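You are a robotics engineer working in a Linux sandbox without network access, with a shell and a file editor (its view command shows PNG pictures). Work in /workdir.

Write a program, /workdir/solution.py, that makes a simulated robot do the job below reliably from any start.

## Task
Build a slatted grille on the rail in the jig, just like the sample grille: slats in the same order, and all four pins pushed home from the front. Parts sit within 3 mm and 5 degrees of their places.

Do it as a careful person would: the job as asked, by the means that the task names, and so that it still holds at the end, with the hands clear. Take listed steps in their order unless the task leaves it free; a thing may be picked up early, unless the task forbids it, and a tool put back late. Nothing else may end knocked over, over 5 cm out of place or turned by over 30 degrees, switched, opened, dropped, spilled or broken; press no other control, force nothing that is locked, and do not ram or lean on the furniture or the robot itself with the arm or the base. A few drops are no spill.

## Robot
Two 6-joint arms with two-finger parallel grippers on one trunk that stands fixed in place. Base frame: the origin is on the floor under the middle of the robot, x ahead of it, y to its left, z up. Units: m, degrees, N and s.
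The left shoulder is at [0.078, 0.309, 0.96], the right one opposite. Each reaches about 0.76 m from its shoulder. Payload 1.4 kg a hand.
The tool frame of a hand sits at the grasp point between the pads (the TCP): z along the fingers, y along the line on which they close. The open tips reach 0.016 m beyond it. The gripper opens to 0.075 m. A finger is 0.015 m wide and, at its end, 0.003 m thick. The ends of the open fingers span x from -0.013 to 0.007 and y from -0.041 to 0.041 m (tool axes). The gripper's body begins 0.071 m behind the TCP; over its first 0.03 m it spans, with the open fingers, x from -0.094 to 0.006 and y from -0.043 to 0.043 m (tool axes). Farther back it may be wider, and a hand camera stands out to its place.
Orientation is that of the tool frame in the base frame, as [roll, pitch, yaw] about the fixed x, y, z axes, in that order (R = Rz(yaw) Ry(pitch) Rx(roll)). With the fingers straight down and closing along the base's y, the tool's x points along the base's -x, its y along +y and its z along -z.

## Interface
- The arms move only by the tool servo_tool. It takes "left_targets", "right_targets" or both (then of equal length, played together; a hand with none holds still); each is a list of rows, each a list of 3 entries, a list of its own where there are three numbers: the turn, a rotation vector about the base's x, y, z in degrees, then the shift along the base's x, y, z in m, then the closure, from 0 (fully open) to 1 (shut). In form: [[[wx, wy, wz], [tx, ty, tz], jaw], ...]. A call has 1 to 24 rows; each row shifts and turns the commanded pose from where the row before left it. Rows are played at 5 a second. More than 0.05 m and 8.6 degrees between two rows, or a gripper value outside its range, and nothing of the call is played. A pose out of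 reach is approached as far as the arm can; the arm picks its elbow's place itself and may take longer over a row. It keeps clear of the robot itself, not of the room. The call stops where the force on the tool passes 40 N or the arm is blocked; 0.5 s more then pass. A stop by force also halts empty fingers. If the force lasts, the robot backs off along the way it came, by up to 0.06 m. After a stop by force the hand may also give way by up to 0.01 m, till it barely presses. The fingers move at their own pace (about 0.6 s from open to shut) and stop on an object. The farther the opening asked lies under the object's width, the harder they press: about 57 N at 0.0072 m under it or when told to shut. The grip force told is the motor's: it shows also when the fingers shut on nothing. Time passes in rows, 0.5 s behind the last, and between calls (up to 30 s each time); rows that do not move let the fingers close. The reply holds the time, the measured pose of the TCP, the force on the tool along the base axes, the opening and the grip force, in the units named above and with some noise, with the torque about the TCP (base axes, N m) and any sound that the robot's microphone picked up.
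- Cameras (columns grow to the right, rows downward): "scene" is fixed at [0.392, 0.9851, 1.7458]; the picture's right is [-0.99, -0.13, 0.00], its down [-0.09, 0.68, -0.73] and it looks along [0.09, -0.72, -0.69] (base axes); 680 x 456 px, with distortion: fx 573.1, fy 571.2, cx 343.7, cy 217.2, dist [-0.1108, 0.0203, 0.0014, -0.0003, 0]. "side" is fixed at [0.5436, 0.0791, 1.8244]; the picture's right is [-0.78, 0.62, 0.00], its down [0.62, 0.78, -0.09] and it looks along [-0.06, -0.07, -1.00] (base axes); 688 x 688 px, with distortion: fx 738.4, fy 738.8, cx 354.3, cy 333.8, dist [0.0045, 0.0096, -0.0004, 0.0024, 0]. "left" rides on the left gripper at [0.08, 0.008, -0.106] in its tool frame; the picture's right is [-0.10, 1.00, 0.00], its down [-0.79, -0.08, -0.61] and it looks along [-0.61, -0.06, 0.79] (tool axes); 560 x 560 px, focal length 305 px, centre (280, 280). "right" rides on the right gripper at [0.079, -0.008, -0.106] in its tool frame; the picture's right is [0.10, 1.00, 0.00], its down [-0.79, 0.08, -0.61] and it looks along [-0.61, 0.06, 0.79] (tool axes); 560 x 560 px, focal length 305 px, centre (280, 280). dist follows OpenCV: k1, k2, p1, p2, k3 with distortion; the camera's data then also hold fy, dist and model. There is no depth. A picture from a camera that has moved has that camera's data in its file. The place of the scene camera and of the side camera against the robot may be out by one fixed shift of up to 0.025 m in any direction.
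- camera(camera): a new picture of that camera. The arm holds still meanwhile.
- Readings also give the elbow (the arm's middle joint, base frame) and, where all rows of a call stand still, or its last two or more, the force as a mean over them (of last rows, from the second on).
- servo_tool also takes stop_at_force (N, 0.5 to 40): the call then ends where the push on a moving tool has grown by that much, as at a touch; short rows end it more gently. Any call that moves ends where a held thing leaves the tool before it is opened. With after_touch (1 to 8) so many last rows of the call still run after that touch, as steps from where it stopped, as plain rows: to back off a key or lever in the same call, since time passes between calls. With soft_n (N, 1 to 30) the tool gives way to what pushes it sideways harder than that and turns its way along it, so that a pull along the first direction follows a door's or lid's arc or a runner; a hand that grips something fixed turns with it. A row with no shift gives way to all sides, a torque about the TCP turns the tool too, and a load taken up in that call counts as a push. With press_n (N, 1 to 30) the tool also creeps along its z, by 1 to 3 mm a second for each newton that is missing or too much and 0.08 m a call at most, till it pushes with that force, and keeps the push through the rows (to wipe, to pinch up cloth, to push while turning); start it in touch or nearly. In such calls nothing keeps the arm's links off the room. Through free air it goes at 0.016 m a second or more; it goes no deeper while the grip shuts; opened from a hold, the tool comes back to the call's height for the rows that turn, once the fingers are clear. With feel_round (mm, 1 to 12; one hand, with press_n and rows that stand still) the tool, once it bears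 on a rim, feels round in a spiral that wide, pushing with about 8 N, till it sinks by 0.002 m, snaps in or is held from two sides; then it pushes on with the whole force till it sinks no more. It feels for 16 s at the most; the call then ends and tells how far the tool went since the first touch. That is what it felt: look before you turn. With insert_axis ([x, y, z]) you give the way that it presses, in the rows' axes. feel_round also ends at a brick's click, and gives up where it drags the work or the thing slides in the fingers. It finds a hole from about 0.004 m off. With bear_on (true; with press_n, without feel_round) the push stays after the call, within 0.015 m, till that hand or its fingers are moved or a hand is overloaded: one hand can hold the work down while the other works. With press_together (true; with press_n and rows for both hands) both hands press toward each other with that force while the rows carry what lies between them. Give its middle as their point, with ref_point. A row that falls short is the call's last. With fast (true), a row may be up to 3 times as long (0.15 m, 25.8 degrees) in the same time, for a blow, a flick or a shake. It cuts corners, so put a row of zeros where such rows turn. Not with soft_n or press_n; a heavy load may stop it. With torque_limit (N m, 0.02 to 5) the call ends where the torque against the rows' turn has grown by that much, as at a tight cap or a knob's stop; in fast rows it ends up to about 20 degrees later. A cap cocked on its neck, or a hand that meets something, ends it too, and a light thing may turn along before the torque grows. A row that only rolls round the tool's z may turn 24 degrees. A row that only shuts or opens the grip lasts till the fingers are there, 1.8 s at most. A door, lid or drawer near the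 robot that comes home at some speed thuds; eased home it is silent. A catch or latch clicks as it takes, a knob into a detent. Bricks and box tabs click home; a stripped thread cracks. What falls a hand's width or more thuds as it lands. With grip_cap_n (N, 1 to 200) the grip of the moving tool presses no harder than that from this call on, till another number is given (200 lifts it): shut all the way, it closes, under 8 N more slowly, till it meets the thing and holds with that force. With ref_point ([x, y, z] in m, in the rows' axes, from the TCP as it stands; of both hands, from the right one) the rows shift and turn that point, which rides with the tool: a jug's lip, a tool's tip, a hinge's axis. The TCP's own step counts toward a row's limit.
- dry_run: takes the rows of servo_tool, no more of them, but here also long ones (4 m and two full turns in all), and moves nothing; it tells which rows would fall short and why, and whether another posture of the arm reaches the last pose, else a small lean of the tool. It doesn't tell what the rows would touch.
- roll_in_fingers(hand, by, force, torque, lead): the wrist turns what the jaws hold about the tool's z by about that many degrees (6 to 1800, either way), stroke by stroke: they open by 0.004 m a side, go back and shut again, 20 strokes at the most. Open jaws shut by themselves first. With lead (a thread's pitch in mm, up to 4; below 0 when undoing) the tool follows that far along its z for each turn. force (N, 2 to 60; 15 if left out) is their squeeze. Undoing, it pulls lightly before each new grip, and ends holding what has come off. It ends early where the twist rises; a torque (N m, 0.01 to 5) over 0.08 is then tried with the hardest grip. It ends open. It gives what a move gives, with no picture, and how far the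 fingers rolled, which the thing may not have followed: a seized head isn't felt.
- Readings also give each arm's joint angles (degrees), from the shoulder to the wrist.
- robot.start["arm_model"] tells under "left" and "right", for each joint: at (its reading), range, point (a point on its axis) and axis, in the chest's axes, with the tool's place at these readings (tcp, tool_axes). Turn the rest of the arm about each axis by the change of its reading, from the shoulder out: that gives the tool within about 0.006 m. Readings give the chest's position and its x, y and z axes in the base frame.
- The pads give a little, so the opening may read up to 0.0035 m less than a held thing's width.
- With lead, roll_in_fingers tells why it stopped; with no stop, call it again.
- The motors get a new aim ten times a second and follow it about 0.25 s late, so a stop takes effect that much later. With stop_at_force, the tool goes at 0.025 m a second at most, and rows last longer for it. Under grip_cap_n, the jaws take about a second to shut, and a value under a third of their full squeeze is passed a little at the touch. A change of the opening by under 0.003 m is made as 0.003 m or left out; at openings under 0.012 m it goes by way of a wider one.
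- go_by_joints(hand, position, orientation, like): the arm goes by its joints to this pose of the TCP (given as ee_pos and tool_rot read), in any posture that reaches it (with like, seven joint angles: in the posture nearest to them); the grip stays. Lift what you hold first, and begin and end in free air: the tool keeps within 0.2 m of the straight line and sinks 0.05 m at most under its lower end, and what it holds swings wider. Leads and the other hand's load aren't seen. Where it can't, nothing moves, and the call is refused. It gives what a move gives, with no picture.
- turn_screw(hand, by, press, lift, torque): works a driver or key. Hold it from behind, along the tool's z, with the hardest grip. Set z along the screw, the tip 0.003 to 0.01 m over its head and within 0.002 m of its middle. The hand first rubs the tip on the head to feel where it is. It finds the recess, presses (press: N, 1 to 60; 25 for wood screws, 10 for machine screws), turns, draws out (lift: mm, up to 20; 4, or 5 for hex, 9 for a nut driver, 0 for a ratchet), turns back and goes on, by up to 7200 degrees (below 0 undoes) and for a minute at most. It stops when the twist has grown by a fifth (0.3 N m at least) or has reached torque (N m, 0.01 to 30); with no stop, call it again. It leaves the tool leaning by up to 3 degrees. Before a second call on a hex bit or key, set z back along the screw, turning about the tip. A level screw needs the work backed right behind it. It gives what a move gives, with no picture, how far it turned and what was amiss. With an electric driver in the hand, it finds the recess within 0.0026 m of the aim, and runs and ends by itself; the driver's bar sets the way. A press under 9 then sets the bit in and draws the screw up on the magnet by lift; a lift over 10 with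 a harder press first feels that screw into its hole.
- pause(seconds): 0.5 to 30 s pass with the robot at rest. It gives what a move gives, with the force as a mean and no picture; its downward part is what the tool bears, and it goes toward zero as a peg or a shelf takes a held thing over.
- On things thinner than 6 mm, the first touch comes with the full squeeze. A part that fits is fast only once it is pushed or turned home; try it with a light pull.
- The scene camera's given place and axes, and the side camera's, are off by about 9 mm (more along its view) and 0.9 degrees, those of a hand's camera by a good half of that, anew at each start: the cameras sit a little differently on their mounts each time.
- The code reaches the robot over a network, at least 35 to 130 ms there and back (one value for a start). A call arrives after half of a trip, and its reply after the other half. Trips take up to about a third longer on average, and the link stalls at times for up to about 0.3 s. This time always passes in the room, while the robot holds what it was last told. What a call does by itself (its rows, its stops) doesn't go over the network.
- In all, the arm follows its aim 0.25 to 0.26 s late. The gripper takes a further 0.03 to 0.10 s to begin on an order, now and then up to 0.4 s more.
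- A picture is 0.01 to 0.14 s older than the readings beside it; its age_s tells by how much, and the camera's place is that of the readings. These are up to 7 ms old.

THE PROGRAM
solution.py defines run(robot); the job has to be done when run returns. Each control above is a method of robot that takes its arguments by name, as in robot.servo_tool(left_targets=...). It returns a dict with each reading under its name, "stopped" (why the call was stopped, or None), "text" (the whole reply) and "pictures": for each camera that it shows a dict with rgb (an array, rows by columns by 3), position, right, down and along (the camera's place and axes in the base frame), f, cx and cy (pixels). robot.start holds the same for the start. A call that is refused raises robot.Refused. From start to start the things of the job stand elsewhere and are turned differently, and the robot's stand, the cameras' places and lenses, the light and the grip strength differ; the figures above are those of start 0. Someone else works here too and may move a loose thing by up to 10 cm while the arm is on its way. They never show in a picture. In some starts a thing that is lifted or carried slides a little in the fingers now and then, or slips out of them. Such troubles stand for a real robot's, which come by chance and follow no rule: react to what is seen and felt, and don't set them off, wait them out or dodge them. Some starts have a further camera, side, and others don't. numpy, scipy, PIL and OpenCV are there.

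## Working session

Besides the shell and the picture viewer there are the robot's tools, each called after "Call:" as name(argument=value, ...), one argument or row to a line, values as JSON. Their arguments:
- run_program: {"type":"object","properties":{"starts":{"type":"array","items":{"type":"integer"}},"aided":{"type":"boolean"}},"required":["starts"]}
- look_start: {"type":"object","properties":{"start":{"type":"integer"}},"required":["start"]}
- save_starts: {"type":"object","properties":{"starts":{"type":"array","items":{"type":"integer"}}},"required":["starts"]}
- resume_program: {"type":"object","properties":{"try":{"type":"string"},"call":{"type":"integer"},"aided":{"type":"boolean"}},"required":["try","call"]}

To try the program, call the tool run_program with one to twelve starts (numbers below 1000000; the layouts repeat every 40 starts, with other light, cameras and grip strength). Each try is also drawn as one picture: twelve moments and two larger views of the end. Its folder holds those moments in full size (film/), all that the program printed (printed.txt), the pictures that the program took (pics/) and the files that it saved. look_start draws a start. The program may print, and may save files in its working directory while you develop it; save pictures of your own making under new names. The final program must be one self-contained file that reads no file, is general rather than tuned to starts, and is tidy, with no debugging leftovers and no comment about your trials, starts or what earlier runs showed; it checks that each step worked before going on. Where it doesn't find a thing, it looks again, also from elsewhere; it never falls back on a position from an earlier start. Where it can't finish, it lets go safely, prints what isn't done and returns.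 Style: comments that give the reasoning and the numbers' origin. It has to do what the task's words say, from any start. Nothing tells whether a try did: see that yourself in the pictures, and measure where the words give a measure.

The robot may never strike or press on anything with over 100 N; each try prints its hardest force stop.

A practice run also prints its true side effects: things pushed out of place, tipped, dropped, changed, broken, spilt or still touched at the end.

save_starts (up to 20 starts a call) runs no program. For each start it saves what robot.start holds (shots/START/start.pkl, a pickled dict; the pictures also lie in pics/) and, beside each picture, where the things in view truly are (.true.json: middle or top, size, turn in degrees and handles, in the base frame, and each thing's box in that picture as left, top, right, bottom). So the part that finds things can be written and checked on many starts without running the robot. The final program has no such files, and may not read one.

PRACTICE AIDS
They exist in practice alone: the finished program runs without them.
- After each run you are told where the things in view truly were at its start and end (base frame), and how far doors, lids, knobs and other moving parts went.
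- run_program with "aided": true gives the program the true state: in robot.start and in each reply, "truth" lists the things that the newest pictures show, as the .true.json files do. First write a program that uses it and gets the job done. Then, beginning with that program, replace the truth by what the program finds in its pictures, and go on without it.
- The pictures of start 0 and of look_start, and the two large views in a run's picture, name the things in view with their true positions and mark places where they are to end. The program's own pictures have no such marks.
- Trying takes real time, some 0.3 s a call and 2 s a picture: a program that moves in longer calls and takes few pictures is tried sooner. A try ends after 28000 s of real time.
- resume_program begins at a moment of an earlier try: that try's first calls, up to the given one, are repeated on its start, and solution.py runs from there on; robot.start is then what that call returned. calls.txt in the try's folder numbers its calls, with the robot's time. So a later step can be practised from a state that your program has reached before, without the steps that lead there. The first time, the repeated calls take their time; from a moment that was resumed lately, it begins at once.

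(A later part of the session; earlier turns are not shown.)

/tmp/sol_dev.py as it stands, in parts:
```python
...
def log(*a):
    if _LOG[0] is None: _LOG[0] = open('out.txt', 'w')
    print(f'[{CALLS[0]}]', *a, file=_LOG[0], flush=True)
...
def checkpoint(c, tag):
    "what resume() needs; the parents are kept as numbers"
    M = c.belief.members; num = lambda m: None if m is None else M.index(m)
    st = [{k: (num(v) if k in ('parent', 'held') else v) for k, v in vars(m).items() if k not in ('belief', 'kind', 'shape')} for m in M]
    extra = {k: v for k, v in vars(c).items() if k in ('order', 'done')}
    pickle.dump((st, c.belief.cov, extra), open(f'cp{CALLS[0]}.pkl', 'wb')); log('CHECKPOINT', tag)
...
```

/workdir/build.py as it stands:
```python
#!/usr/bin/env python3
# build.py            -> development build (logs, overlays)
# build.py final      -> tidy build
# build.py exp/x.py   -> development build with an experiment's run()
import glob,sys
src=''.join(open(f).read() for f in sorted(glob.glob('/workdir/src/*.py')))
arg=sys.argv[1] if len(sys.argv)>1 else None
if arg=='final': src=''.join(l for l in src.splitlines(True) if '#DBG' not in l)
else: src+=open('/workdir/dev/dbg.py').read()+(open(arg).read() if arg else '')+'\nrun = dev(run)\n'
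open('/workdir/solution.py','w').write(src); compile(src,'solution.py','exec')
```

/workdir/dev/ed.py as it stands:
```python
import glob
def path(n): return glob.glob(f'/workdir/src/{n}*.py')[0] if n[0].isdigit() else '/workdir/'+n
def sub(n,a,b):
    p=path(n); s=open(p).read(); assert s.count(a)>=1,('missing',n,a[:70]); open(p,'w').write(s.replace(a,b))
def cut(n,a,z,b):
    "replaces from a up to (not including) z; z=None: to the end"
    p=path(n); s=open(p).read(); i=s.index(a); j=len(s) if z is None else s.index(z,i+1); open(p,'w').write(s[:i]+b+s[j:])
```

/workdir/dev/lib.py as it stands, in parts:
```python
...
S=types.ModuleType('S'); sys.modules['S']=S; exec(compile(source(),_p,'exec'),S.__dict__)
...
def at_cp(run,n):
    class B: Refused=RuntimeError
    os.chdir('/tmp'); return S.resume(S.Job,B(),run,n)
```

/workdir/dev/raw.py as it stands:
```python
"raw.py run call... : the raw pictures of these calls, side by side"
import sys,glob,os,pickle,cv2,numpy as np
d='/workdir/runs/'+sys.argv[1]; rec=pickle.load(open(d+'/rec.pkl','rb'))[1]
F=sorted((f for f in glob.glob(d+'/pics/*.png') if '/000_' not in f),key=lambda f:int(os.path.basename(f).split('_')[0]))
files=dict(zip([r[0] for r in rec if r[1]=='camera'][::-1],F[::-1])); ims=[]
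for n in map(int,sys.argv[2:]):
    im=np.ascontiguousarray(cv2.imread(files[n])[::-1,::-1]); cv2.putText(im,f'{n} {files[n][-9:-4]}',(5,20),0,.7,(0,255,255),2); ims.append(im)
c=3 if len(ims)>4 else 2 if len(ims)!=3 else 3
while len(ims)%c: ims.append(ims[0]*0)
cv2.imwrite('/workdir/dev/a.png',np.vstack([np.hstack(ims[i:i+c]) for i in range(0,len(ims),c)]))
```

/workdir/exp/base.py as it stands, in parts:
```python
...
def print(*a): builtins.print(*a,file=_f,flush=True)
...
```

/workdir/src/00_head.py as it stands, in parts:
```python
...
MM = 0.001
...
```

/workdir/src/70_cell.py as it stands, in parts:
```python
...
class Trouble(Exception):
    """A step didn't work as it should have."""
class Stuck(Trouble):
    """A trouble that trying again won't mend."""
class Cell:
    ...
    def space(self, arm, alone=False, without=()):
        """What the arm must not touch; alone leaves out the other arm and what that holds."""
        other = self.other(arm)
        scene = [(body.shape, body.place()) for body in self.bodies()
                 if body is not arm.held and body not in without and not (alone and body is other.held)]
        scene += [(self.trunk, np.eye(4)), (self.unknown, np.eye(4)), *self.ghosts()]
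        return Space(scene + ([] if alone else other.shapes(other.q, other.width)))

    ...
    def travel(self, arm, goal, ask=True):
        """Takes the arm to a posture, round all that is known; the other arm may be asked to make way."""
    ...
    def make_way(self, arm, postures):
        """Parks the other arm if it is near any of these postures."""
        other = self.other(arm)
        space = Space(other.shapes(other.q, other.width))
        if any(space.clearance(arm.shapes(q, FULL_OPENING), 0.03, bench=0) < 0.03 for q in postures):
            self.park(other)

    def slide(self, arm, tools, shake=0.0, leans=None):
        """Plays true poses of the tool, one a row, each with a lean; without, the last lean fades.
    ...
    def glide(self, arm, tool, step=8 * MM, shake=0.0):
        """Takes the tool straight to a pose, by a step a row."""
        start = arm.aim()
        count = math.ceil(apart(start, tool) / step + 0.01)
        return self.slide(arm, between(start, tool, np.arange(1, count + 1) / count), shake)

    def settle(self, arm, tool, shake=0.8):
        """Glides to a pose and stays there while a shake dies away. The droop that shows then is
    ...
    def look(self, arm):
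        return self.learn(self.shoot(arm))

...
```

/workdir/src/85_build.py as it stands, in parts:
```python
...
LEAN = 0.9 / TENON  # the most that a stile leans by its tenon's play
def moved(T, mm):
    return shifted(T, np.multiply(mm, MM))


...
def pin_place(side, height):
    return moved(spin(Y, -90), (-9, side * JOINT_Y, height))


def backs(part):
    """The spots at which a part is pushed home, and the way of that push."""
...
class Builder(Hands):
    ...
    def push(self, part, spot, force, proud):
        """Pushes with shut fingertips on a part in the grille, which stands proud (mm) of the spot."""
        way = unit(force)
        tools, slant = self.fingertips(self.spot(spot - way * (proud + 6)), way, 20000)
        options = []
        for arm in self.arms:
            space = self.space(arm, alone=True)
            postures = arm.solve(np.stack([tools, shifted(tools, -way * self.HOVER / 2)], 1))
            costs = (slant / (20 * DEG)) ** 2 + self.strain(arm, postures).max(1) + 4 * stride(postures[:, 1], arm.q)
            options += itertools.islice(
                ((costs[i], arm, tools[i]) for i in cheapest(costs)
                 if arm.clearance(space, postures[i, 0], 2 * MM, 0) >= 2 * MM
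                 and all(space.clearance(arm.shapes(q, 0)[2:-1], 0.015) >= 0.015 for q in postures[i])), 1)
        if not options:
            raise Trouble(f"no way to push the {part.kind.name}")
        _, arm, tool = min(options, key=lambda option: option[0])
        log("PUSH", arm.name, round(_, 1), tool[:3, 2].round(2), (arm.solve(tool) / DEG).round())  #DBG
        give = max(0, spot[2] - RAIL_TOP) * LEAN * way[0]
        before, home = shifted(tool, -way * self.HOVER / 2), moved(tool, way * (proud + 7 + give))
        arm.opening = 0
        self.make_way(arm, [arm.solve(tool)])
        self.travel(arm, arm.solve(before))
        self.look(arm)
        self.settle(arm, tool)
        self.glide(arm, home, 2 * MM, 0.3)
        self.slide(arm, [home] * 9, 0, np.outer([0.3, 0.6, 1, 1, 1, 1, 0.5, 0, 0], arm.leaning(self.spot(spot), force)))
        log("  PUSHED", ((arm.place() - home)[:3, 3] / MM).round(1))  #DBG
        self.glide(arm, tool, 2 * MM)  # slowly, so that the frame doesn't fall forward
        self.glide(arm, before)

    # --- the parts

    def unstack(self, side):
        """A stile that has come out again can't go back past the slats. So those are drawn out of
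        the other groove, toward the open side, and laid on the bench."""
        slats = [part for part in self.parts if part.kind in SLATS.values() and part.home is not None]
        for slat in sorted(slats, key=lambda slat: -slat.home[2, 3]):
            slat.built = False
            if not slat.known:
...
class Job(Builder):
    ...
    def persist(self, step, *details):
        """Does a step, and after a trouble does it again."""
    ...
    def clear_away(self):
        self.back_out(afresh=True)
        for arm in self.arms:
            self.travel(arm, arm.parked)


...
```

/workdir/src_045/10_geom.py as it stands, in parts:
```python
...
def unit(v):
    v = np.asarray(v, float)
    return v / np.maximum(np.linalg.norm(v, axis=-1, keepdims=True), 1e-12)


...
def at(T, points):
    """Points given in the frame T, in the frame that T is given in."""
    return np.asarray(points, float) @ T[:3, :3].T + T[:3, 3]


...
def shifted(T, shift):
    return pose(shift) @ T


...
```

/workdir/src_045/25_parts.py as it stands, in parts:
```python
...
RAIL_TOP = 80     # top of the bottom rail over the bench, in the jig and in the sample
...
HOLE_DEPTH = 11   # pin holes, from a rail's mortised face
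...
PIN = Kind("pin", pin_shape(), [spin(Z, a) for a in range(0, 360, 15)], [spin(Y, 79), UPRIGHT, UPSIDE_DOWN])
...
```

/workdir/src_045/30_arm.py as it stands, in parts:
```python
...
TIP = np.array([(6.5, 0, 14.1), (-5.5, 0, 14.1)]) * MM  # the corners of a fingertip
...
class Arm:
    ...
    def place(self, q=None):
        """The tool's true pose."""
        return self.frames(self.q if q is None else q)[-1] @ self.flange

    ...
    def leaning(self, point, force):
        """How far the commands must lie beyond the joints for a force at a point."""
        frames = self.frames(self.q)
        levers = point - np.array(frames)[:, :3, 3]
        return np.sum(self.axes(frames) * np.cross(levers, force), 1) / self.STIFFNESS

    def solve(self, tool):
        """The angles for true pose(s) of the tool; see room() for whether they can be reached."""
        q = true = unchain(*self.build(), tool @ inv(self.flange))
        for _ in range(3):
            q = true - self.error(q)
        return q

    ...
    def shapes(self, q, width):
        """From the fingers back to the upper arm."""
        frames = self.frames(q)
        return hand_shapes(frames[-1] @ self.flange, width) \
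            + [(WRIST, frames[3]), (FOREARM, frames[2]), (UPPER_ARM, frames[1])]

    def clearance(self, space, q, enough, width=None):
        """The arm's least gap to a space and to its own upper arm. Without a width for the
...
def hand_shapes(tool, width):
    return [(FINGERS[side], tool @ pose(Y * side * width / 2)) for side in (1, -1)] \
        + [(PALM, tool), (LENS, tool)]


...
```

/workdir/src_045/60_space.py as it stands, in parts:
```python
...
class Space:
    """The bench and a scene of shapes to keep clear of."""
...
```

```bash
cd /workdir && grep -n "def space" -A22 src/70_cell.py; cat src/60_space.py | head -70; grep -n "def resume" -A25 dev/dbg.py
```

```text
51:    def space(self, arm, alone=False, without=()):
52-        """What the arm must not touch; alone leaves out the other arm and what that holds."""
53-        other = self.other(arm)
54-        scene = [(body.shape, body.place()) for body in self.bodies()
55-                 if body is not arm.held and body not in without and not (alone and body is other.held)]
56-        scene += [(self.trunk, np.eye(4)), (self.unknown, np.eye(4)), *self.ghosts()]
57-        return Space(scene + ([] if alone else other.shapes(other.q, other.width)))
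58-
59-    # --- moving
60-
61-    def lose(self, part):
62-        for arm in self.arms:
63-            if arm.held is part:
64-                arm.held = None
65-        part.put(part.place(), doubt(0, 0)).known = part.built = False
66-        raise Trouble(f"the {part.kind.name} is not where it was")
67-
68-    def play(self, arm, postures):
69-        """Plays one row for each posture. Tells whether all were played without a stop."""
70-        commands = [arm.command]
71-        for q in np.clip(postures, arm.low + DEG, arm.high - DEG):
72-            twist = twist_between(commands[-1], arm.as_read(q)).reshape(2, 3)
73-            count = int((np.linalg.norm(twist, axis=1) / self.ROW).max() / 1.05) + 1


# ----------------------------------------------------------------------------
# Free space and paths through it
# ----------------------------------------------------------------------------

class Space:
    """The bench and a scene of shapes to keep clear of."""

    def __init__(self, scene):
        self.solids = [(solid, inv(T)) for shape, T in scene for solid in shape.solids]
        corners = [at(T, solid.corners) for shape, T in scene for solid in shape.solids]
        self.low = np.reshape([points.min(0) for points in corners], (-1, 3))
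        self.high = np.reshape([points.max(0) for points in corners], (-1, 3))

    def near(self, points, reach):
        return np.flatnonzero(np.maximum(self.low - points.max(0), points.min(0) - self.high).max(1) < reach)

    def clearance(self, shapes, enough, bench=BENCH):
        """The least gap to the shapes, up to enough."""
        least = enough
        for shape, T in shapes:
            corners = at(T, shape.corners)
            least = min(least, corners[:, 2].min() - bench)
            for solid in shape.solids if len(self.near(corners, least)) else ():
                for i in self.near(at(T, solid.corners), least):
                    other, back = self.solids[i]
                    relative = back @ T
                    least = min(least, other.distance(solid.probes, relative),
                                solid.distance(other.probes, inv(relative)))
            if least < -5 * MM:
                break
        return least


class Route:
    """A path for one arm in joint space: straight if that is free, else by two random trees
    that grow toward each other (RRT-Connect), shortened afterwards."""

    MARGIN = 16 * MM  # the moving arm strays from its path by up to a centimetre

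    def __init__(self, arm, space, start, goal, front, random):
        self.arm, self.space, self.front, self.random = arm, space, front, random
        self.ends = [(q, self.gap(q)) for q in (start, goal)]
        self.growth = 0.08

    def gap(self, q):
        """What the hand holds also stays behind the bench's front, so that it can't fall to the floor."""
        arm = self.arm
        inside = (arm.place(q) @ arm.held.state)[0, 3] - self.front if arm.held else np.inf
        return arm.clearance(self.space, q, min(inside, 60 * MM))

    def spare(self, q):
        """Ends may lie closer to things than the margin; it grows with the way from them."""
        return self.gap(q) - min(self.MARGIN, *(gap - 2 * MM + self.growth * stride(q, end) for end, gap in self.ends))

    def advance(self, a, b):
        """The share of the straight way from a to b that is free."""
        done = share = 0.0
        while done < 1:
            spare = self.spare(a + share * (b - a))
            if spare < 0:
                break
            done, share = share, min(1.0, share + (spare + 8 * MM) / (stride(a, b) + 1e-9))
        return done

    def find(self):
        """The shorter of two paths, or None. Trees that don't meet soon seldom do, so they
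        are begun afresh, with less margin near the ends."""
        (start, _), (goal, _) = self.ends
41:def resume(cls, robot, run, n):
42-    robot.start = pickle.load(open(f'/workdir/runs/{run}/rec.pkl', 'rb'))[0]; c = cls(robot)
43-    st, c.belief.cov, extra = pickle.load(open(f'/workdir/runs/{run}/cp{n}.pkl', 'rb')); M = c.belief.members
44-    for m, d in zip(M, st): vars(m).update({k: (None if v is None else M[v]) if k in ('parent', 'held') else v for k, v in d.items()})
45-    for a in c.arms: a.opening = float(a.opening)
46-    vars(c).update(extra); CALLS[0] = n
47-    for r in c.racks: r.shape = BARE_RACK
48-    c.fence_in(); return c
49-def dev(main):
50-    def run(robot):
51-        robot = Counted(robot)
52-        try: main(robot)
53-        except Exception: log(traceback.format_exc()); print(traceback.format_exc()[-120:])
54-        log('real', round(time.time() - _T0), 'cpu', round(time.process_time()), 'MB', __import__('resource').getrusage(0).ru_maxrss // 1000, 'began', time.strftime('%H:%M', time.gmtime(_T0)))
55-        pickle.dump((robot.start, robot.rec), open('rec.pkl', 'wb'))
56-    return run
57-def check(c, truth):
58-    "compare with the true places (after removing the common shift)"
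59-    D = []
60-    for t in truth:
61-        k = [b for b in c.bodies() if b.kind.name.split()[-1] == t['name'].split()[-1] and ('slat' not in t['name'] or b.kind.name == t['name'])]
62-        D.append(min([b.place()[:3, 3] - t['centre'] for b in k] or [np.ones(3)], key=norm))
63-    D = np.array(D)[:, :2]; m = np.median(D, 0)
64-    return (m / MM).round(1), [(t['name'], (d / MM).round()) for t, d in zip(truth, D - m) if norm(d) > 6 * MM]
65-def pins(c): return [(t['centre'], t.get('tilt')) for t in getattr(c.robot, '__dict__', {}).get('truth', []) if 'pin' in t['name'] or 'top' in t['name']]
```

```bash
cd /workdir && cat > dev/t1.py <<'E'
from lib import *
job=at_cp('045_start322',987)
np.set_printoptions(precision=1,suppress=True)
arm=job.arms[0]
J=job.jig.place()
for name,q,proud in (('L',[-46,-63,129,-31,38,-59],5.1),('R1',[-57,-48,102,-26,32,-52],7.7),('R2',[-59,-47,102,-26,37,-61],9.5),('R3',[-59,-47,102,-21,39,-78],12.5),('R4',[-61,-46,95,-13,47,-72],7.8)):
    T=arm.place(np.array(q)*S.DEG)
    side=1 if name=='L' else -1
    spot=job.spot(np.array([-18-proud-6,side*89,69.]))
    corner=np.clip(4*T[:3,0]@S.X,-1,1)
    tip=S.at(T,-(corner*(S.TIP[1]-S.TIP[0])/2-S.TIP.mean(0)))
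    T=S.shifted(T,spot-tip)
    sp=S.Space([(job.jig.shape,J)])
    print(name,[round(1000*sp.clearance(S.hand_shapes(S.shifted(T,S.X*d/1000),0),0.02),1) for d in (0,3,6,6+proud/2,6+proud)])
E
./py dev/t1.py; ./py dev/raw.py 045_start322 891 900 901 987
```

```text
L [np.float64(8.6), np.float64(8.7), np.float64(7.9), np.float64(8.4), np.float64(7.6)]
R1 [np.float64(10.4), np.float64(10.4), np.float64(10.4), np.float64(9.5), np.float64(7.8)]
R2 [np.float64(10.0), np.float64(10.0), np.float64(10.0), np.float64(10.0), np.float64(7.1)]
R3 [np.float64(11.0), np.float64(9.5), np.float64(8.9), np.float64(8.9), np.float64(6.4)]
R4 [np.float64(10.3), np.float64(10.3), np.float64(10.3), np.float64(8.8), np.float64(6.6)]
```

View /workdir/dev/a.png

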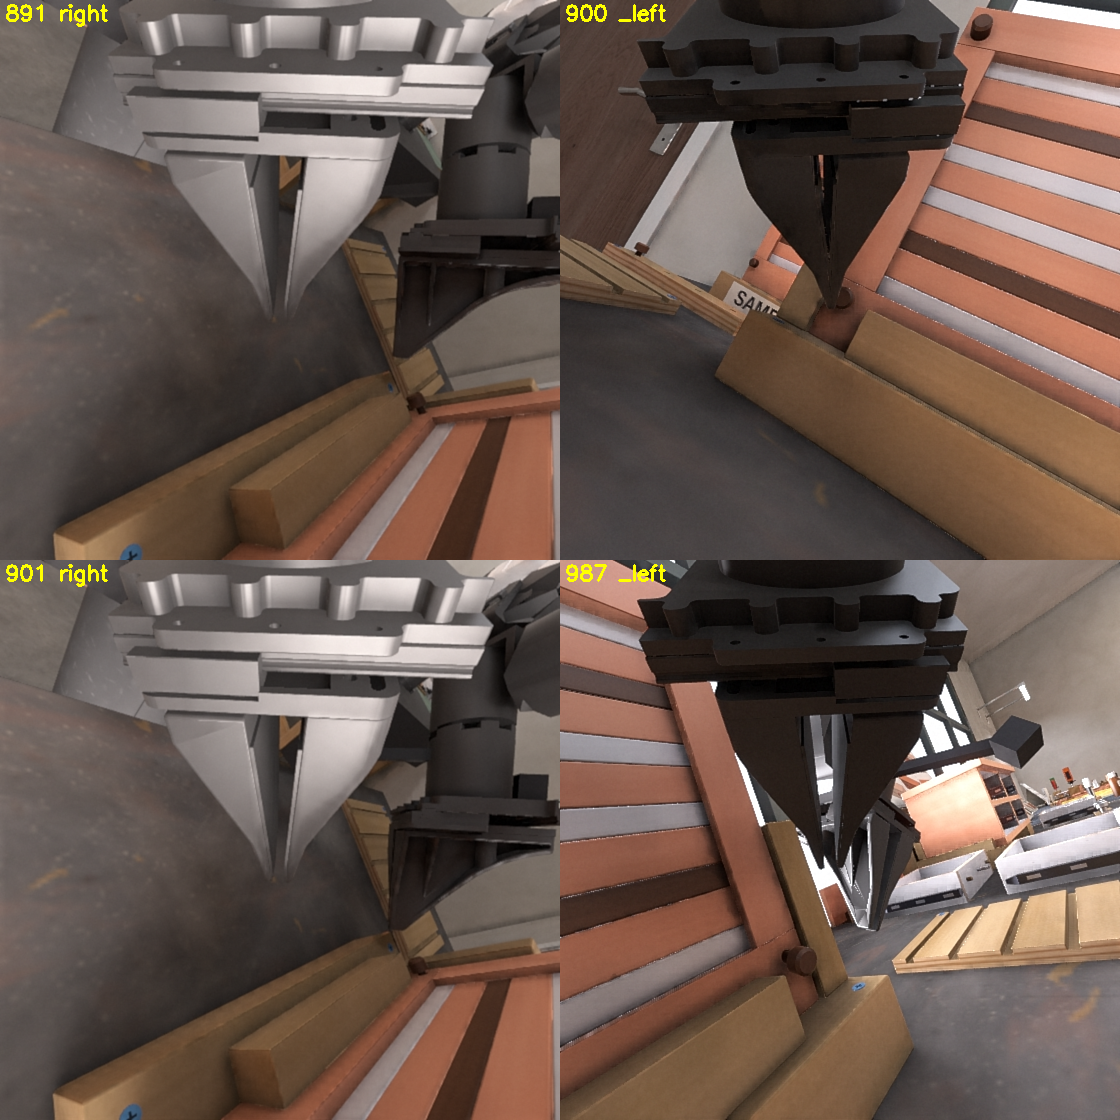

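```bash
cd /workdir && sed -n 1,175p src/70_cell.py
```

```text
# ----------------------------------------------------------------------------
# The robot at its bench: moving and looking
# ----------------------------------------------------------------------------

class Trouble(Exception):
    """A step didn't work as it should have."""


class Stuck(Trouble):
    """A trouble that trying again won't mend."""


class Cell:
    """The two arms and what they know of the things on the bench."""

    ROWS = 24                # a call's limit
    ROW = (0.04, 8 * DEG)    # a little under a row's limits
    SHAKE = np.array([1, 1, -1, 1, -1, 1])  # the joints' shares in a shake
    AJAR = 6 * MM            # nearly shut, the fingers hide least
    EMPTY = 2.5 * MM         # a slat, the thinnest part, reads about 5 mm
    WARY = 0.3               # the pace after a trouble, when things may not be where they seem
    ROOM = 7 * DEG           # kept from the joints' ends, for corrections

    def __init__(self, robot):
        self.robot, self.belief = robot, Belief()
        self.random = np.random.default_rng(0)
        self.arms = [Arm(name, robot.start, self.belief) for name in ("left", "right")]
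        self.fixtures = [Body(kind, self.belief) for kind in (JIG, SAMPLE, RACK, RACK, BLOCK)]
        self.jig, self.sample, *self.racks, self.block = self.fixtures
        slats = [SLATS[material] for material, count in SLAT_COUNT.items() for _ in range(count)]
        self.parts = [Body(kind, self.belief) for kind in [STILE, STILE, RAIL] + slats + [PIN] * 4]
        # The trunk's plate and mast, with 20 mm of the distance that the robot itself keeps from them.
        self.trunk = Shape().bulk((-300, 150), 520, (0, 900), ROBOT).bulk((-200, -20), 70, (900, 1800), ROBOT).done()
        # Until the bench is surveyed, all that may stand on it.
        self.unknown = Shape().bulk((420, 1200), 900, (0, 1050), ANY).bulk((0, 420), 900, (0, 950), ANY).done()
        self.front, self.pace = 0.0, 1.0

    def other(self, arm):
        return self.arms[arm is self.arms[0]]

    def bodies(self):
        return [body for body in self.fixtures + self.parts if body.known]

    def ghosts(self):
        """Till a lost stile is found, it may be standing in its mortise."""
        return [(part.shape, self.jig.place() @ part.home) for part in self.parts
                if part.kind is STILE and part.home is not None and not part.known]

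    def space(self, arm, alone=False, without=()):
        """What the arm must not touch; alone leaves out the other arm and what that holds."""
        other = self.other(arm)
        scene = [(body.shape, body.place()) for body in self.bodies()
                 if body is not arm.held and body not in without and not (alone and body is other.held)]
        scene += [(self.trunk, np.eye(4)), (self.unknown, np.eye(4)), *self.ghosts()]
        return Space(scene + ([] if alone else other.shapes(other.q, other.width)))

    # --- moving

    def lose(self, part):
        for arm in self.arms:
            if arm.held is part:
                arm.held = None
        part.put(part.place(), doubt(0, 0)).known = part.built = False
        raise Trouble(f"the {part.kind.name} is not where it was")

    def play(self, arm, postures):
        """Plays one row for each posture. Tells whether all were played without a stop."""
        commands = [arm.command]
        for q in np.clip(postures, arm.low + DEG, arm.high - DEG):
            twist = twist_between(commands[-1], arm.as_read(q)).reshape(2, 3)
            count = int((np.linalg.norm(twist, axis=1) / self.ROW).max() / 1.05) + 1
            commands += list(between(commands[-1], arm.as_read(q), np.arange(1, count + 1) / count))
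        rows = [[(rotvec(b[:3, :3] @ a[:3, :3].T) / DEG).tolist(), (b - a)[:3, 3].tolist(),
                 1 - float(arm.opening / FULL_OPENING)] for a, b in zip(commands, commands[1:])]
        for first in range(0, len(rows), self.ROWS):
            reply = self.robot.servo_tool(**{arm.name + "_targets": rows[first:first + self.ROWS]})
            arm.command = commands[min(first + self.ROWS, len(rows))]
            for each in self.arms:
                each.take(reply)
            log_move(reply, arm, len(rows[first:first + self.ROWS]))  #DBG
            if reply["stopped"] or "out of reach" in reply["text"]:
                arm.command = arm.read_pose(reply)  # later rows start from where the arm got to
                arm.droop = arm.lean = np.zeros(6)
            for each in self.arms:
                if each.held and each.width < self.EMPTY:
                    self.lose(each.held)
            if reply["stopped"]:
                return False
        return True

    def paced(self, arm, path):
        """Postures along a path, from the commanded one on, each a row's length from the last."""
        path = [arm.angles(arm.command), *path]
        fine = np.vstack([np.linspace(a, b, int(stride(a, b) / (5 * MM)) + 2) for a, b in zip(path, path[1:])])
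        tools = [arm.as_read(q) for q in fine]
        steps = np.array([twist_between(a, b) for a, b in zip(tools, tools[1:])]).reshape(-1, 2, 3)
        rows = np.r_[0, np.cumsum((np.linalg.norm(steps, axis=2) / self.ROW).max(1))] / self.pace
        # Shorter rows at both ends, so that the arm starts and stops gently.
        speeds = np.r_[0.5, np.ones(max(0, math.ceil(rows[-1] - 1.25))), 0.5, 0.25]
        marks = np.cumsum(speeds) / speeds.sum() * rows[-1]
        return list(np.transpose([np.interp(marks, rows, angles) for angles in fine.T]))

    def travel(self, arm, goal, ask=True):
        """Takes the arm to a posture, round all that is known; the other arm may be asked to make way."""
        ask = ask and not self.other(arm).held
        for attempt in range(1 + ask):
            space = self.space(arm)
            free = arm.clearance(space, goal, 3 * MM) > min(
                2 * MM, arm.clearance(self.space(arm, alone=True), goal, 3 * MM) - MM)
            path = Route(arm, space, arm.q, goal, self.front, self.random).find() if free else None
            if path:
                arm.droop = arm.lean = np.zeros(6)
                played, read = self.play(arm, self.paced(arm, path[1:])), arm.as_read(arm.q)
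                if not played or apart(read, arm.command) > 0.025:
                    arm.command, self.pace = read, self.WARY
                    raise Trouble(f"the {arm.name} arm was stopped on its way")
                # Rows are relative, so small shortfalls add up; an empty hand at rest shows by how much.
                arm.command = between(arm.command, read, [0 if arm.held else 0.3])[0]
                self.pace = min(1.0, self.pace + 0.07)
                return
            if attempt < ask:
                self.park(self.other(arm))
        checkpoint(self, ("noway", arm.name, goal.round(4).tolist()))  #DBG
        raise Trouble(f"no free way for the {arm.name} arm")

    def park(self, arm):
        if stride(arm.q, arm.parked) > 0.03:
            self.travel(arm, arm.parked, ask=False)

    def make_way(self, arm, postures):
        """Parks the other arm if it is near any of these postures."""
        other = self.other(arm)
        space = Space(other.shapes(other.q, other.width))
        if any(space.clearance(arm.shapes(q, FULL_OPENING), 0.03, bench=0) < 0.03 for q in postures):
            self.park(other)

    def slide(self, arm, tools, shake=0.0, leans=None):
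        """Plays true poses of the tool, one a row, each with a lean; without, the last lean fades.
        A joint sticks until its command is some 0.3 degrees off; shaking the commands (degrees,
        for each row) lets it creep to their mean."""
        postures, rows = arm.solve(np.array(tools)), np.arange(len(tools))
        if arm.room(postures).min() < -self.ROOM:  # by less, a joint at its end only bends the way a little
            raise Trouble(f"out of the {arm.name} arm's reach")
        swing = np.multiply(shake, DEG) * (-1) ** rows
        swing[-1] = 0
        if leans is None:
            leans = np.outer(ramp(rows + 1, min(len(rows), 6), 0), arm.lean)
        arm.lean = leans[-1]
        return self.play(arm, postures - arm.droop + leans + np.outer(swing, self.SHAKE))

    def glide(self, arm, tool, step=8 * MM, shake=0.0):
        """Takes the tool straight to a pose, by a step a row."""
        start = arm.aim()
        count = math.ceil(apart(start, tool) / step + 0.01)
        return self.slide(arm, between(start, tool, np.arange(1, count + 1) / count), shake)

    def settle(self, arm, tool, shake=0.8):
        """Glides to a pose and stays there while a shake dies away. The droop that shows then is
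        taken up in further rounds, but never so much of it that the hand could press hard."""
        before = arm.aim()
        for attempt in range(4):
            start = arm.aim()
            count = math.ceil(apart(start, tool) / (6 * MM) + 0.01)
            tools = between(start, tool, np.minimum(np.arange(1, count + 9) / count, 1))
            self.slide(arm, tools, np.r_[np.zeros(count), np.linspace(shake, 0.1, 8)])
            log("  settle", (arm.place() - tool)[:3, 3].round(4) / MM)  #DBG
            off = norm((arm.place() - tool)[:3, 3])
            if apart(arm.place(), tool) < 2 * MM or off > 12 * MM or attempt == 3:
                break
            arm.droop = np.clip(arm.droop + 0.6 * (arm.q - arm.solve(tool)), -1.3 * DEG, 1.3 * DEG)
        if off > 5 * MM:
            self.glide(arm, before)
            raise Trouble(f"the {arm.name} hand met something")
```

```bash
cd /workdir && grep -n "Stuck" src/*.py; cat exp/drag.py; cat > /tmp/e.py <<'E'
from ed import *
cut('85','''        give = max(0, spot[2] - RAIL_TOP) * LEAN * way[0]''','''    # --- the parts''','''        stroke = proud + 7 + max(0, spot[2] - RAIL_TOP) * LEAN * way[0]  # at the top, the frame gives way
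        before, aside = shifted(tool, -way * self.HOVER / 2), np.zeros(3)
        arm.opening = opening
        self.make_way(arm, [arm.solve(tool)])
        self.travel(arm, arm.solve(before))
        self.look(arm)
        self.settle(arm, tool)
        # Friction in the wrist can take the tip aside by half a pin's head, so it is steered as it goes.
        for far in np.linspace(0, stroke, int(stroke / 3.5) + 2)[1:]:
            self.glide(arm, moved(tool, way * far - aside), 1.5 * MM, 0.4)
            log("  STEER", round(far, 1), ((arm.place() - tool)[:3, 3] / MM).round(1))  #DBG
            aside = np.clip(aside + 0.6 * (arm.place() - tool)[:3, 3] / MM * np.equal(way, 0), -6, 6)
        leans = np.outer([0.3, 0.6, 1, 1, 1, 1, 0.5, 0, 0], arm.leaning(self.spot(spot), force))
        self.slide(arm, [moved(tool, way * stroke - aside)] * len(leans), 0, leans)
        log("  PUSHED", ((arm.place() - tool)[:3, 3] / MM - way * stroke).round(1))  #DBG
        self.glide(arm, tool, 2 * MM)  # slowly, so that the frame doesn't fall forward
        self.glide(arm, before)

''')
sub('85','''        """Pushes with shut fingertips on a part in the grille, which stands proud (mm) of the spot."""
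        way = unit(force)
''','''        """Pushes with the fingertips on a part in the grille, which stands proud (mm) of the spot.
        A little apart, they are surer to meet a pin's head."""
        way, opening = unit(force), self.AJAR * (part.kind is PIN)
''')
sub('85','''if arm.clearance(space, postures[i, 0], 2 * MM, 0) >= 2 * MM
                 and all(space.clearance(arm.shapes(q, 0)[2:-1], 0.015)''','''if arm.clearance(space, postures[i, 0], 2 * MM, opening) >= 2 * MM
                 and all(space.clearance(arm.shapes(q, 0)[2:-1], 0.015)''')
E
PYTHONPATH=dev:/tmp:. python3 /tmp/e.py; grep -n "def push" -A42 src/85_build.py | head -50; grep -n "def grip" -A14 src/*.py
```

```text
src/70_cell.py:11:class Stuck(Trouble):
src/80_grasp.py:412:            raise Stuck(f"neither hand can reach the {part.kind.name}'s place")
src/85_build.py:271:        raise Stuck(f"the {part.kind.name} won't go home")
src/85_build.py:393:                if isinstance(trouble, Stuck) or attempt == self.TRIES - 1:

def main(robot):
    class J(Job):
        def ghosts(s):
            if not s.jig.known or not getattr(s, 'fake', 0): return []
            return [(STILE.shape, s.jig.place() @ stile_place(side)) for side in (1, -1)] + [(PANEL, s.jig.place())]
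        def draw_near(s, part):
            try: Job.draw_near(s, part)
            finally: log('TRUE', [(t['centre'], t['yaw'], t['tilt']) for t in robot.camera(camera='scene').get('truth', []) if 'top' in t['name']])
    PANEL = Shape().bulk(3, 80, (80, 260), ROBOT).done()
    c = J(robot)
    c.persist(c.find_fixtures); c.persist(c.read_sample); c.persist(c.find_parts); c.fake = 1
    checkpoint(c, 'survey')
    part = [p for p in c.parts if p.kind is RAIL][0]; part.home = rail_place(1, STILE_TOP, STILE_TOP); tips = STILE_TOP + TENON
    heights = (tips + 20, tips + 30), (tips, tips + 5), (STILE_TOP + 8, STILE_TOP + 8)
    c.TRIES = 3
    c.persist(lambda: (part.known or c.find_again(part), c.fetch(part, {side: [rail_place(side, *e) for e in heights] for side in (1, -1)})))
    print('held')
run = main
273:    def push(self, part, spot, force, proud):
274-        """Pushes with the fingertips on a part in the grille, which stands proud (mm) of the spot.
275-        A little apart, they are surer to meet a pin's head."""
276-        way, opening = unit(force), self.AJAR * (part.kind is PIN)
277-        tools, slant = self.fingertips(self.spot(spot - way * (proud + 6)), way, 20000)
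278-        options = []
279-        for arm in self.arms:
280-            space = self.space(arm, alone=True)
281-            postures = arm.solve(np.stack([tools, shifted(tools, -way * self.HOVER / 2)], 1))
282-            costs = (slant / (20 * DEG)) ** 2 + self.strain(arm, postures).max(1) + 4 * stride(postures[:, 1], arm.q)
283-            options += itertools.islice(
284-                ((costs[i], arm, tools[i]) for i in cheapest(costs)
285-                 if arm.clearance(space, postures[i, 0], 2 * MM, opening) >= 2 * MM
286-                 and all(space.clearance(arm.shapes(q, 0)[2:-1], 0.015) >= 0.015 for q in postures[i])), 1)
287-        if not options:
288-            raise Trouble(f"no way to push the {part.kind.name}")
289-        _, arm, tool = min(options, key=lambda option: option[0])
290-        log("PUSH", arm.name, round(_, 1), tool[:3, 2].round(2), (arm.solve(tool) / DEG).round())  #DBG
291-        stroke = proud + 7 + max(0, spot[2] - RAIL_TOP) * LEAN * way[0]  # at the top, the frame gives way
292-        before, aside = shifted(tool, -way * self.HOVER / 2), np.zeros(3)
293-        arm.opening = opening
294-        self.make_way(arm, [arm.solve(tool)])
295-        self.travel(arm, arm.solve(before))
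296-        self.look(arm)
297-        self.settle(arm, tool)
298-        # Friction in the wrist can take the tip aside by half a pin's head, so it is steered as it goes.
299-        for far in np.linspace(0, stroke, int(stroke / 3.5) + 2)[1:]:
300-            self.glide(arm, moved(tool, way * far - aside), 1.5 * MM, 0.4)
301-            log("  STEER", round(far, 1), ((arm.place() - tool)[:3, 3] / MM).round(1))  #DBG
302-            aside = np.clip(aside + 0.6 * (arm.place() - tool)[:3, 3] / MM * np.equal(way, 0), -6, 6)
303-        leans = np.outer([0.3, 0.6, 1, 1, 1, 1, 0.5, 0, 0], arm.leaning(self.spot(spot), force))
304-        self.slide(arm, [moved(tool, way * stroke - aside)] * len(leans), 0, leans)
305-        log("  PUSHED", ((arm.place() - tool)[:3, 3] / MM - way * stroke).round(1))  #DBG
306-        self.glide(arm, tool, 2 * MM)  # slowly, so that the frame doesn't fall forward
307-        self.glide(arm, before)
308-
309-    # --- the parts
310-
311-    def unstack(self, side):
312-        """A stile that has come out again can't go back past the slats. So those are drawn out of
313-        the other groove, toward the open side, and laid on the bench."""
314-        slats = [part for part in self.parts if part.kind in SLATS.values() and part.home is not None]
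315-        for slat in sorted(slats, key=lambda slat: -slat.home[2, 3]):
src/70_cell.py:177:    def grip(self, arm, opening):
src/70_cell.py-178-        arm.opening = min(opening, FULL_OPENING)
src/70_cell.py-179-        self.play(arm, [arm.angles(arm.command)])
src/70_cell.py-180-
src/70_cell.py-181-    # --- looking
src/70_cell.py-182-
src/70_cell.py-183-    def shoot(self, arm):
src/70_cell.py-184-        data = self.robot.camera(camera=arm.name)["pictures"][arm.name]
src/70_cell.py-185-        arm.take_picture(data)
src/70_cell.py-186-        shot, other = Shot(data, arm), self.other(arm)
src/70_cell.py-187-        back = inv(shot.place())
src/70_cell.py-188-        robot = arm.shapes(arm.q, arm.width)[:3] + other.shapes(other.q, other.width)
src/70_cell.py-189-        shot.robot = [(shape, back @ T) for shape, T in robot]
src/70_cell.py-190-        shot.raw = data["rgb"]  #DBG
src/70_cell.py-191-        return self.freeze(shot)
```

```bash
cd /workdir && cat > /tmp/e.py <<'E'
from ed import *
sub('85','''raise Stuck(f"the {part.kind.name} won't go home")''','''raise Trouble(f"the {part.kind.name} won't go home")''')
E
PYTHONPATH=dev:/tmp:. python3 /tmp/e.py; cat > exp/push.py <<'E'

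def main(robot):
    c = Job(robot)
    c.persist(c.find_fixtures); c.persist(c.read_sample); c.persist(c.find_parts)
    checkpoint(c, 'survey')
    c.TRIES = 3
    for side in (-1, 1):
        home = pin_place(side, RAIL_TOP - HOLE_DEPTH)
        try: c.persist(c.add, PIN, home, c.set_pin)
        except Trouble as t: log('GAVE UP', t); continue
        part = [p for p in c.parts if p.home is home][0]
        for k in range(2):
            log('TEST'); c.push(part, backs(part)[0][0], 3 * X, 9)
        c.proud(part)
    c.clear_away()
run = main
E
./build.py exp/push.py
```

```text
(no output)
```

Call:
run_program(
  starts=[322,358,356,4],
  aided=true,
)

```text
start 322: the program ran to its end; ended at 451 s after 250 calls; force stops 0; side effects: none; picture: runs/046_start322/film.png
truly, at the start (base frame, m): grille stile middle [0.251, -0.079, 0.749], turned 10.0 degrees; grille stile middle [0.363, -0.015, 0.749], turned 6.0 degrees; white slat middle [0.255, -0.3, 0.754], turned -90.0 degrees; beech slat middle [0.255, 0.24, 0.758], turned -90.0 degrees; walnut slat middle [0.407, -0.3, 0.754], turned -90.0 degrees; beech slat middle [0.293, 0.24, 0.758], turned -90.0 degrees; white slat middle [0.293, -0.3, 0.754], turned -90.0 degrees; beech slat middle [0.331, 0.24, 0.758], turned -90.0 degrees; white slat middle [0.331, -0.3, 0.754], turned -90.0 degrees; beech slat middle [0.369, 0.24, 0.758], turned -90.0 degrees; walnut slat middle [0.445, -0.3, 0.754], turned -90.0 degrees; beech slat middle [0.407, 0.24, 0.758], turned -90.0 degrees; white slat middle [0.369, -0.3, 0.754], turned -90.0 degrees; top grille rail middle [0.629, -0.283, 0.756], turned -58.0 degrees; walnut pin middle [0.52, 0.307, 0.757], turned -90.0 degrees;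 walnut pin middle [0.52, 0.262, 0.757], turned -90.0 degrees
truly, at the end (base frame, m): grille stile middle [0.251, -0.079, 0.749], turned 10.0 degrees; grille stile middle [0.363, -0.015, 0.749], turned 6.0 degrees; white slat middle [0.255, -0.3, 0.754], turned -90.0 degrees; beech slat middle [0.255, 0.24, 0.758], turned -90.0 degrees; walnut slat middle [0.407, -0.3, 0.754], turned -90.0 degrees; beech slat middle [0.293, 0.24, 0.758], turned -90.0 degrees; white slat middle [0.293, -0.3, 0.754], turned -90.0 degrees; beech slat middle [0.331, 0.24, 0.758], turned -90.0 degrees; white slat middle [0.331, -0.3, 0.754], turned -90.0 degrees; beech slat middle [0.369, 0.24, 0.758], turned -90.0 degrees; walnut slat middle [0.445, -0.3, 0.754], turned -90.0 degrees; beech slat middle [0.407, 0.24, 0.758], turned -90.0 degrees; white slat middle [0.369, -0.3, 0.754], turned -90.0 degrees; top grille rail middle [0.629, -0.283, 0.756], turned -58.0 degrees; walnut pin middle [0.52, 0.307, 0.757], turned -90.0 degrees; walnut pin middle [0.52, 0.262, 0.757], turned -90.0 degrees

start 358: the program ran to its end; ended at 725 s after 372 calls; force stops 0; side effects: none; picture: runs/046_start358/film.png
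truly, at the start (base frame, m): grille stile middle [0.39, -0.032, 0.749], turned -2.0 degrees; grille stile middle [0.491, 0.004, 0.749], turned 10.0 degrees; white slat middle [0.405, -0.25, 0.754], turned -90.0 degrees; beech slat middle [0.405, 0.29, 0.758], turned -90.0 degrees; walnut slat middle [0.557, -0.25, 0.754], turned -90.0 degrees; beech slat middle [0.443, 0.29, 0.758], turned -90.0 degrees; white slat middle [0.443, -0.25, 0.754], turned -90.0 degrees; beech slat middle [0.481, 0.29, 0.758], turned -90.0 degrees; white slat middle [0.481, -0.25, 0.754], turned -90.0 degrees; beech slat middle [0.519, 0.29, 0.758], turned -90.0 degrees; walnut slat middle [0.595, -0.25, 0.754], turned -90.0 degrees; beech slat middle [0.557, 0.29, 0.758], turned -90.0 degrees; white slat middle [0.519, -0.25, 0.754], turned -90.0 degrees; top grille rail middle [0.745, -0.138, 0.756], turned 132.0 degrees; walnut pin middle [0.67, 0.358, 0.757], turned -90.0 degrees; walnut pin middle [0.67, 0.313, 0.757], turned -90.0 degrees
truly, at the end (base frame, m): grille stile middle [0.39, -0.032, 0.749], turned -2.0 degrees; grille stile middle [0.491, 0.004, 0.749], turned 10.0 degrees; white slat middle [0.405, -0.25, 0.754], turned -90.0 degrees; beech slat middle [0.405, 0.29, 0.758], turned -90.0 degrees; walnut slat middle [0.557, -0.25, 0.754], turned -90.0 degrees; beech slat middle [0.443, 0.29, 0.758], turned -90.0 degrees; white slat middle [0.443, -0.25, 0.754], turned -90.0 degrees; beech slat middle [0.481, 0.29, 0.758], turned -90.0 degrees; white slat middle [0.481, -0.25, 0.754], turned -90.0 degrees; beech slat middle [0.519, 0.29, 0.758], turned -90.0 degrees; walnut slat middle [0.595, -0.25, 0.754], turned -90.0 degrees; beech slat middle [0.557,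 0.29, 0.758], turned -90.0 degrees; white slat middle [0.519, -0.25, 0.754], turned -90.0 degrees; top grille rail middle [0.745, -0.138, 0.756], turned 132.0 degrees; walnut pin middle [0.585, -0.069, 0.808], turned -62.0 degrees; walnut pin middle [0.587, 0.109, 0.809], turned 89.0 degrees

start 356: the program ran to its end; ended at 410 s after 209 calls; force stops 0; side effects: none; picture: runs/046_start356/film.png
truly, at the start (base frame, m): grille stile middle [0.282, -0.034, 0.749], turned -1.0 degrees; grille stile middle [0.361, 0.019, 0.749], turned -13.0 degrees; white slat middle [0.305, -0.3, 0.754], turned -90.0 degrees; beech slat middle [0.305, 0.24, 0.758], turned -90.0 degrees; walnut slat middle [0.457, -0.3, 0.754], turned -90.0 degrees; beech slat middle [0.343, 0.24, 0.758], turned -90.0 degrees; white slat middle [0.343, -0.3, 0.754], turned -90.0 degrees; beech slat middle [0.381, 0.24, 0.758], turned -90.0 degrees; white slat middle [0.381, -0.3, 0.754], turned -90.0 degrees; beech slat middle [0.419, 0.24, 0.758], turned -90.0 degrees; walnut slat middle [0.495, -0.3, 0.754], turned -90.0 degrees; beech slat middle [0.457, 0.24, 0.758], turned -90.0 degrees; white slat middle [0.419, -0.3, 0.754], turned -90.0 degrees; top grille rail middle [0.617, -0.196, 0.756], turned -77.0 degrees; walnut pin middle [0.57, 0.308, 0.757], turned -90.0 degrees; walnut pin middle [0.57, 0.263, 0.757], turned -90.0 degrees
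truly, at the end (base frame, m): grille stile middle [0.282, -0.034, 0.749], turned -1.0 degrees; grille stile middle [0.361, 0.019, 0.749], turned -13.0 degrees; white slat middle [0.305, -0.3, 0.754], turned -90.0 degrees; beech slat middle [0.305, 0.24, 0.758], turned -90.0 degrees; walnut slat middle [0.457, -0.3, 0.754], turned -90.0 degrees; beech slat middle [0.343, 0.24, 0.758], turned -90.0 degrees; white slat middle [0.343, -0.3, 0.754], turned -90.0 degrees; beech slat middle [0.381, 0.24, 0.758], turned -90.0 degrees; white slat middle [0.381, -0.3, 0.754], turned -90.0 degrees; beech slat middle [0.419, 0.24, 0.758], turned -90.0 degrees; walnut slat middle [0.495, -0.3, 0.754], turned -90.0 degrees; beech slat middle [0.457, 0.24, 0.758], turned -90.0 degrees; white slat middle [0.419, -0.3, 0.754], turned -90.0 degrees; top grille rail middle [0.617, -0.196, 0.756], turned -77.0 degrees; walnut pin middle [0.57, 0.308, 0.757], turned -90.0 degrees; walnut pin middle [0.49, 0.059, 0.809], turned 88.0 degrees

start 4: the program ran to its end; ended at 548 s after 296 calls; force stops 0; side effects: none; picture: runs/046_start4/film.png
truly, at the start (base frame, m): grille stile middle [0.257, -0.018, 0.749], turned -12.0 degrees; grille stile middle [0.353, -0.043, 0.749], turned 16.0 degrees; white slat middle [0.255, -0.25, 0.754], turned -90.0 degrees; beech slat middle [0.255, 0.29, 0.758], turned -90.0 degrees; walnut slat middle [0.407, -0.25, 0.754], turned -90.0 degrees; beech slat middle [0.293, 0.29, 0.758], turned -90.0 degrees; white slat middle [0.293, -0.25, 0.754], turned -90.0 degrees; beech slat middle [0.331, 0.29, 0.758], turned -90.0 degrees; white slat middle [0.331, -0.25, 0.754], turned -90.0 degrees; beech slat middle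 [0.369, 0.29, 0.758], turned -90.0 degrees; walnut slat middle [0.445, -0.25, 0.754], turned -90.0 degrees; beech slat middle [0.407, 0.29, 0.758], turned -90.0 degrees; white slat middle [0.369, -0.25, 0.754], turned -90.0 degrees; top grille rail middle [0.551, -0.23, 0.756], turned -81.0 degrees; walnut pin middle [0.52, 0.358, 0.757], turned -90.0 degrees; walnut pin middle [0.52, 0.313, 0.757], turned -90.0 degrees
truly, at the end (base frame, m): grille stile middle [0.257, -0.018, 0.749], turned -12.0 degrees; grille stile middle [0.353, -0.043, 0.749], turned 16.0 degrees; white slat middle [0.255, -0.25, 0.754], turned -90.0 degrees; beech slat middle [0.255, 0.29, 0.758], turned -90.0 degrees; walnut slat middle [0.407, -0.25, 0.754], turned -90.0 degrees; beech slat middle [0.293, 0.29, 0.758], turned -90.0 degrees; white slat middle [0.293, -0.25, 0.754], turned -90.0 degrees; beech slat middle [0.331, 0.29, 0.758], turned -90.0 degrees; white slat middle [0.331, -0.25, 0.754], turned -90.0 degrees; beech slat middle [0.369, 0.29, 0.758], turned -90.0 degrees; walnut slat middle [0.445, -0.25, 0.754], turned -90.0 degrees; beech slat middle [0.407, 0.29, 0.758], turned -90.0 degrees; white slat middle [0.369, -0.25, 0.754], turned -90.0 degrees; top grille rail middle [0.551, -0.23, 0.756], turned -81.0 degrees; walnut pin middle [0.44, -0.068, 0.809], turned 87.0 degrees; walnut pin middle [0.437, 0.11, 0.809], turned -120.0 degrees
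```

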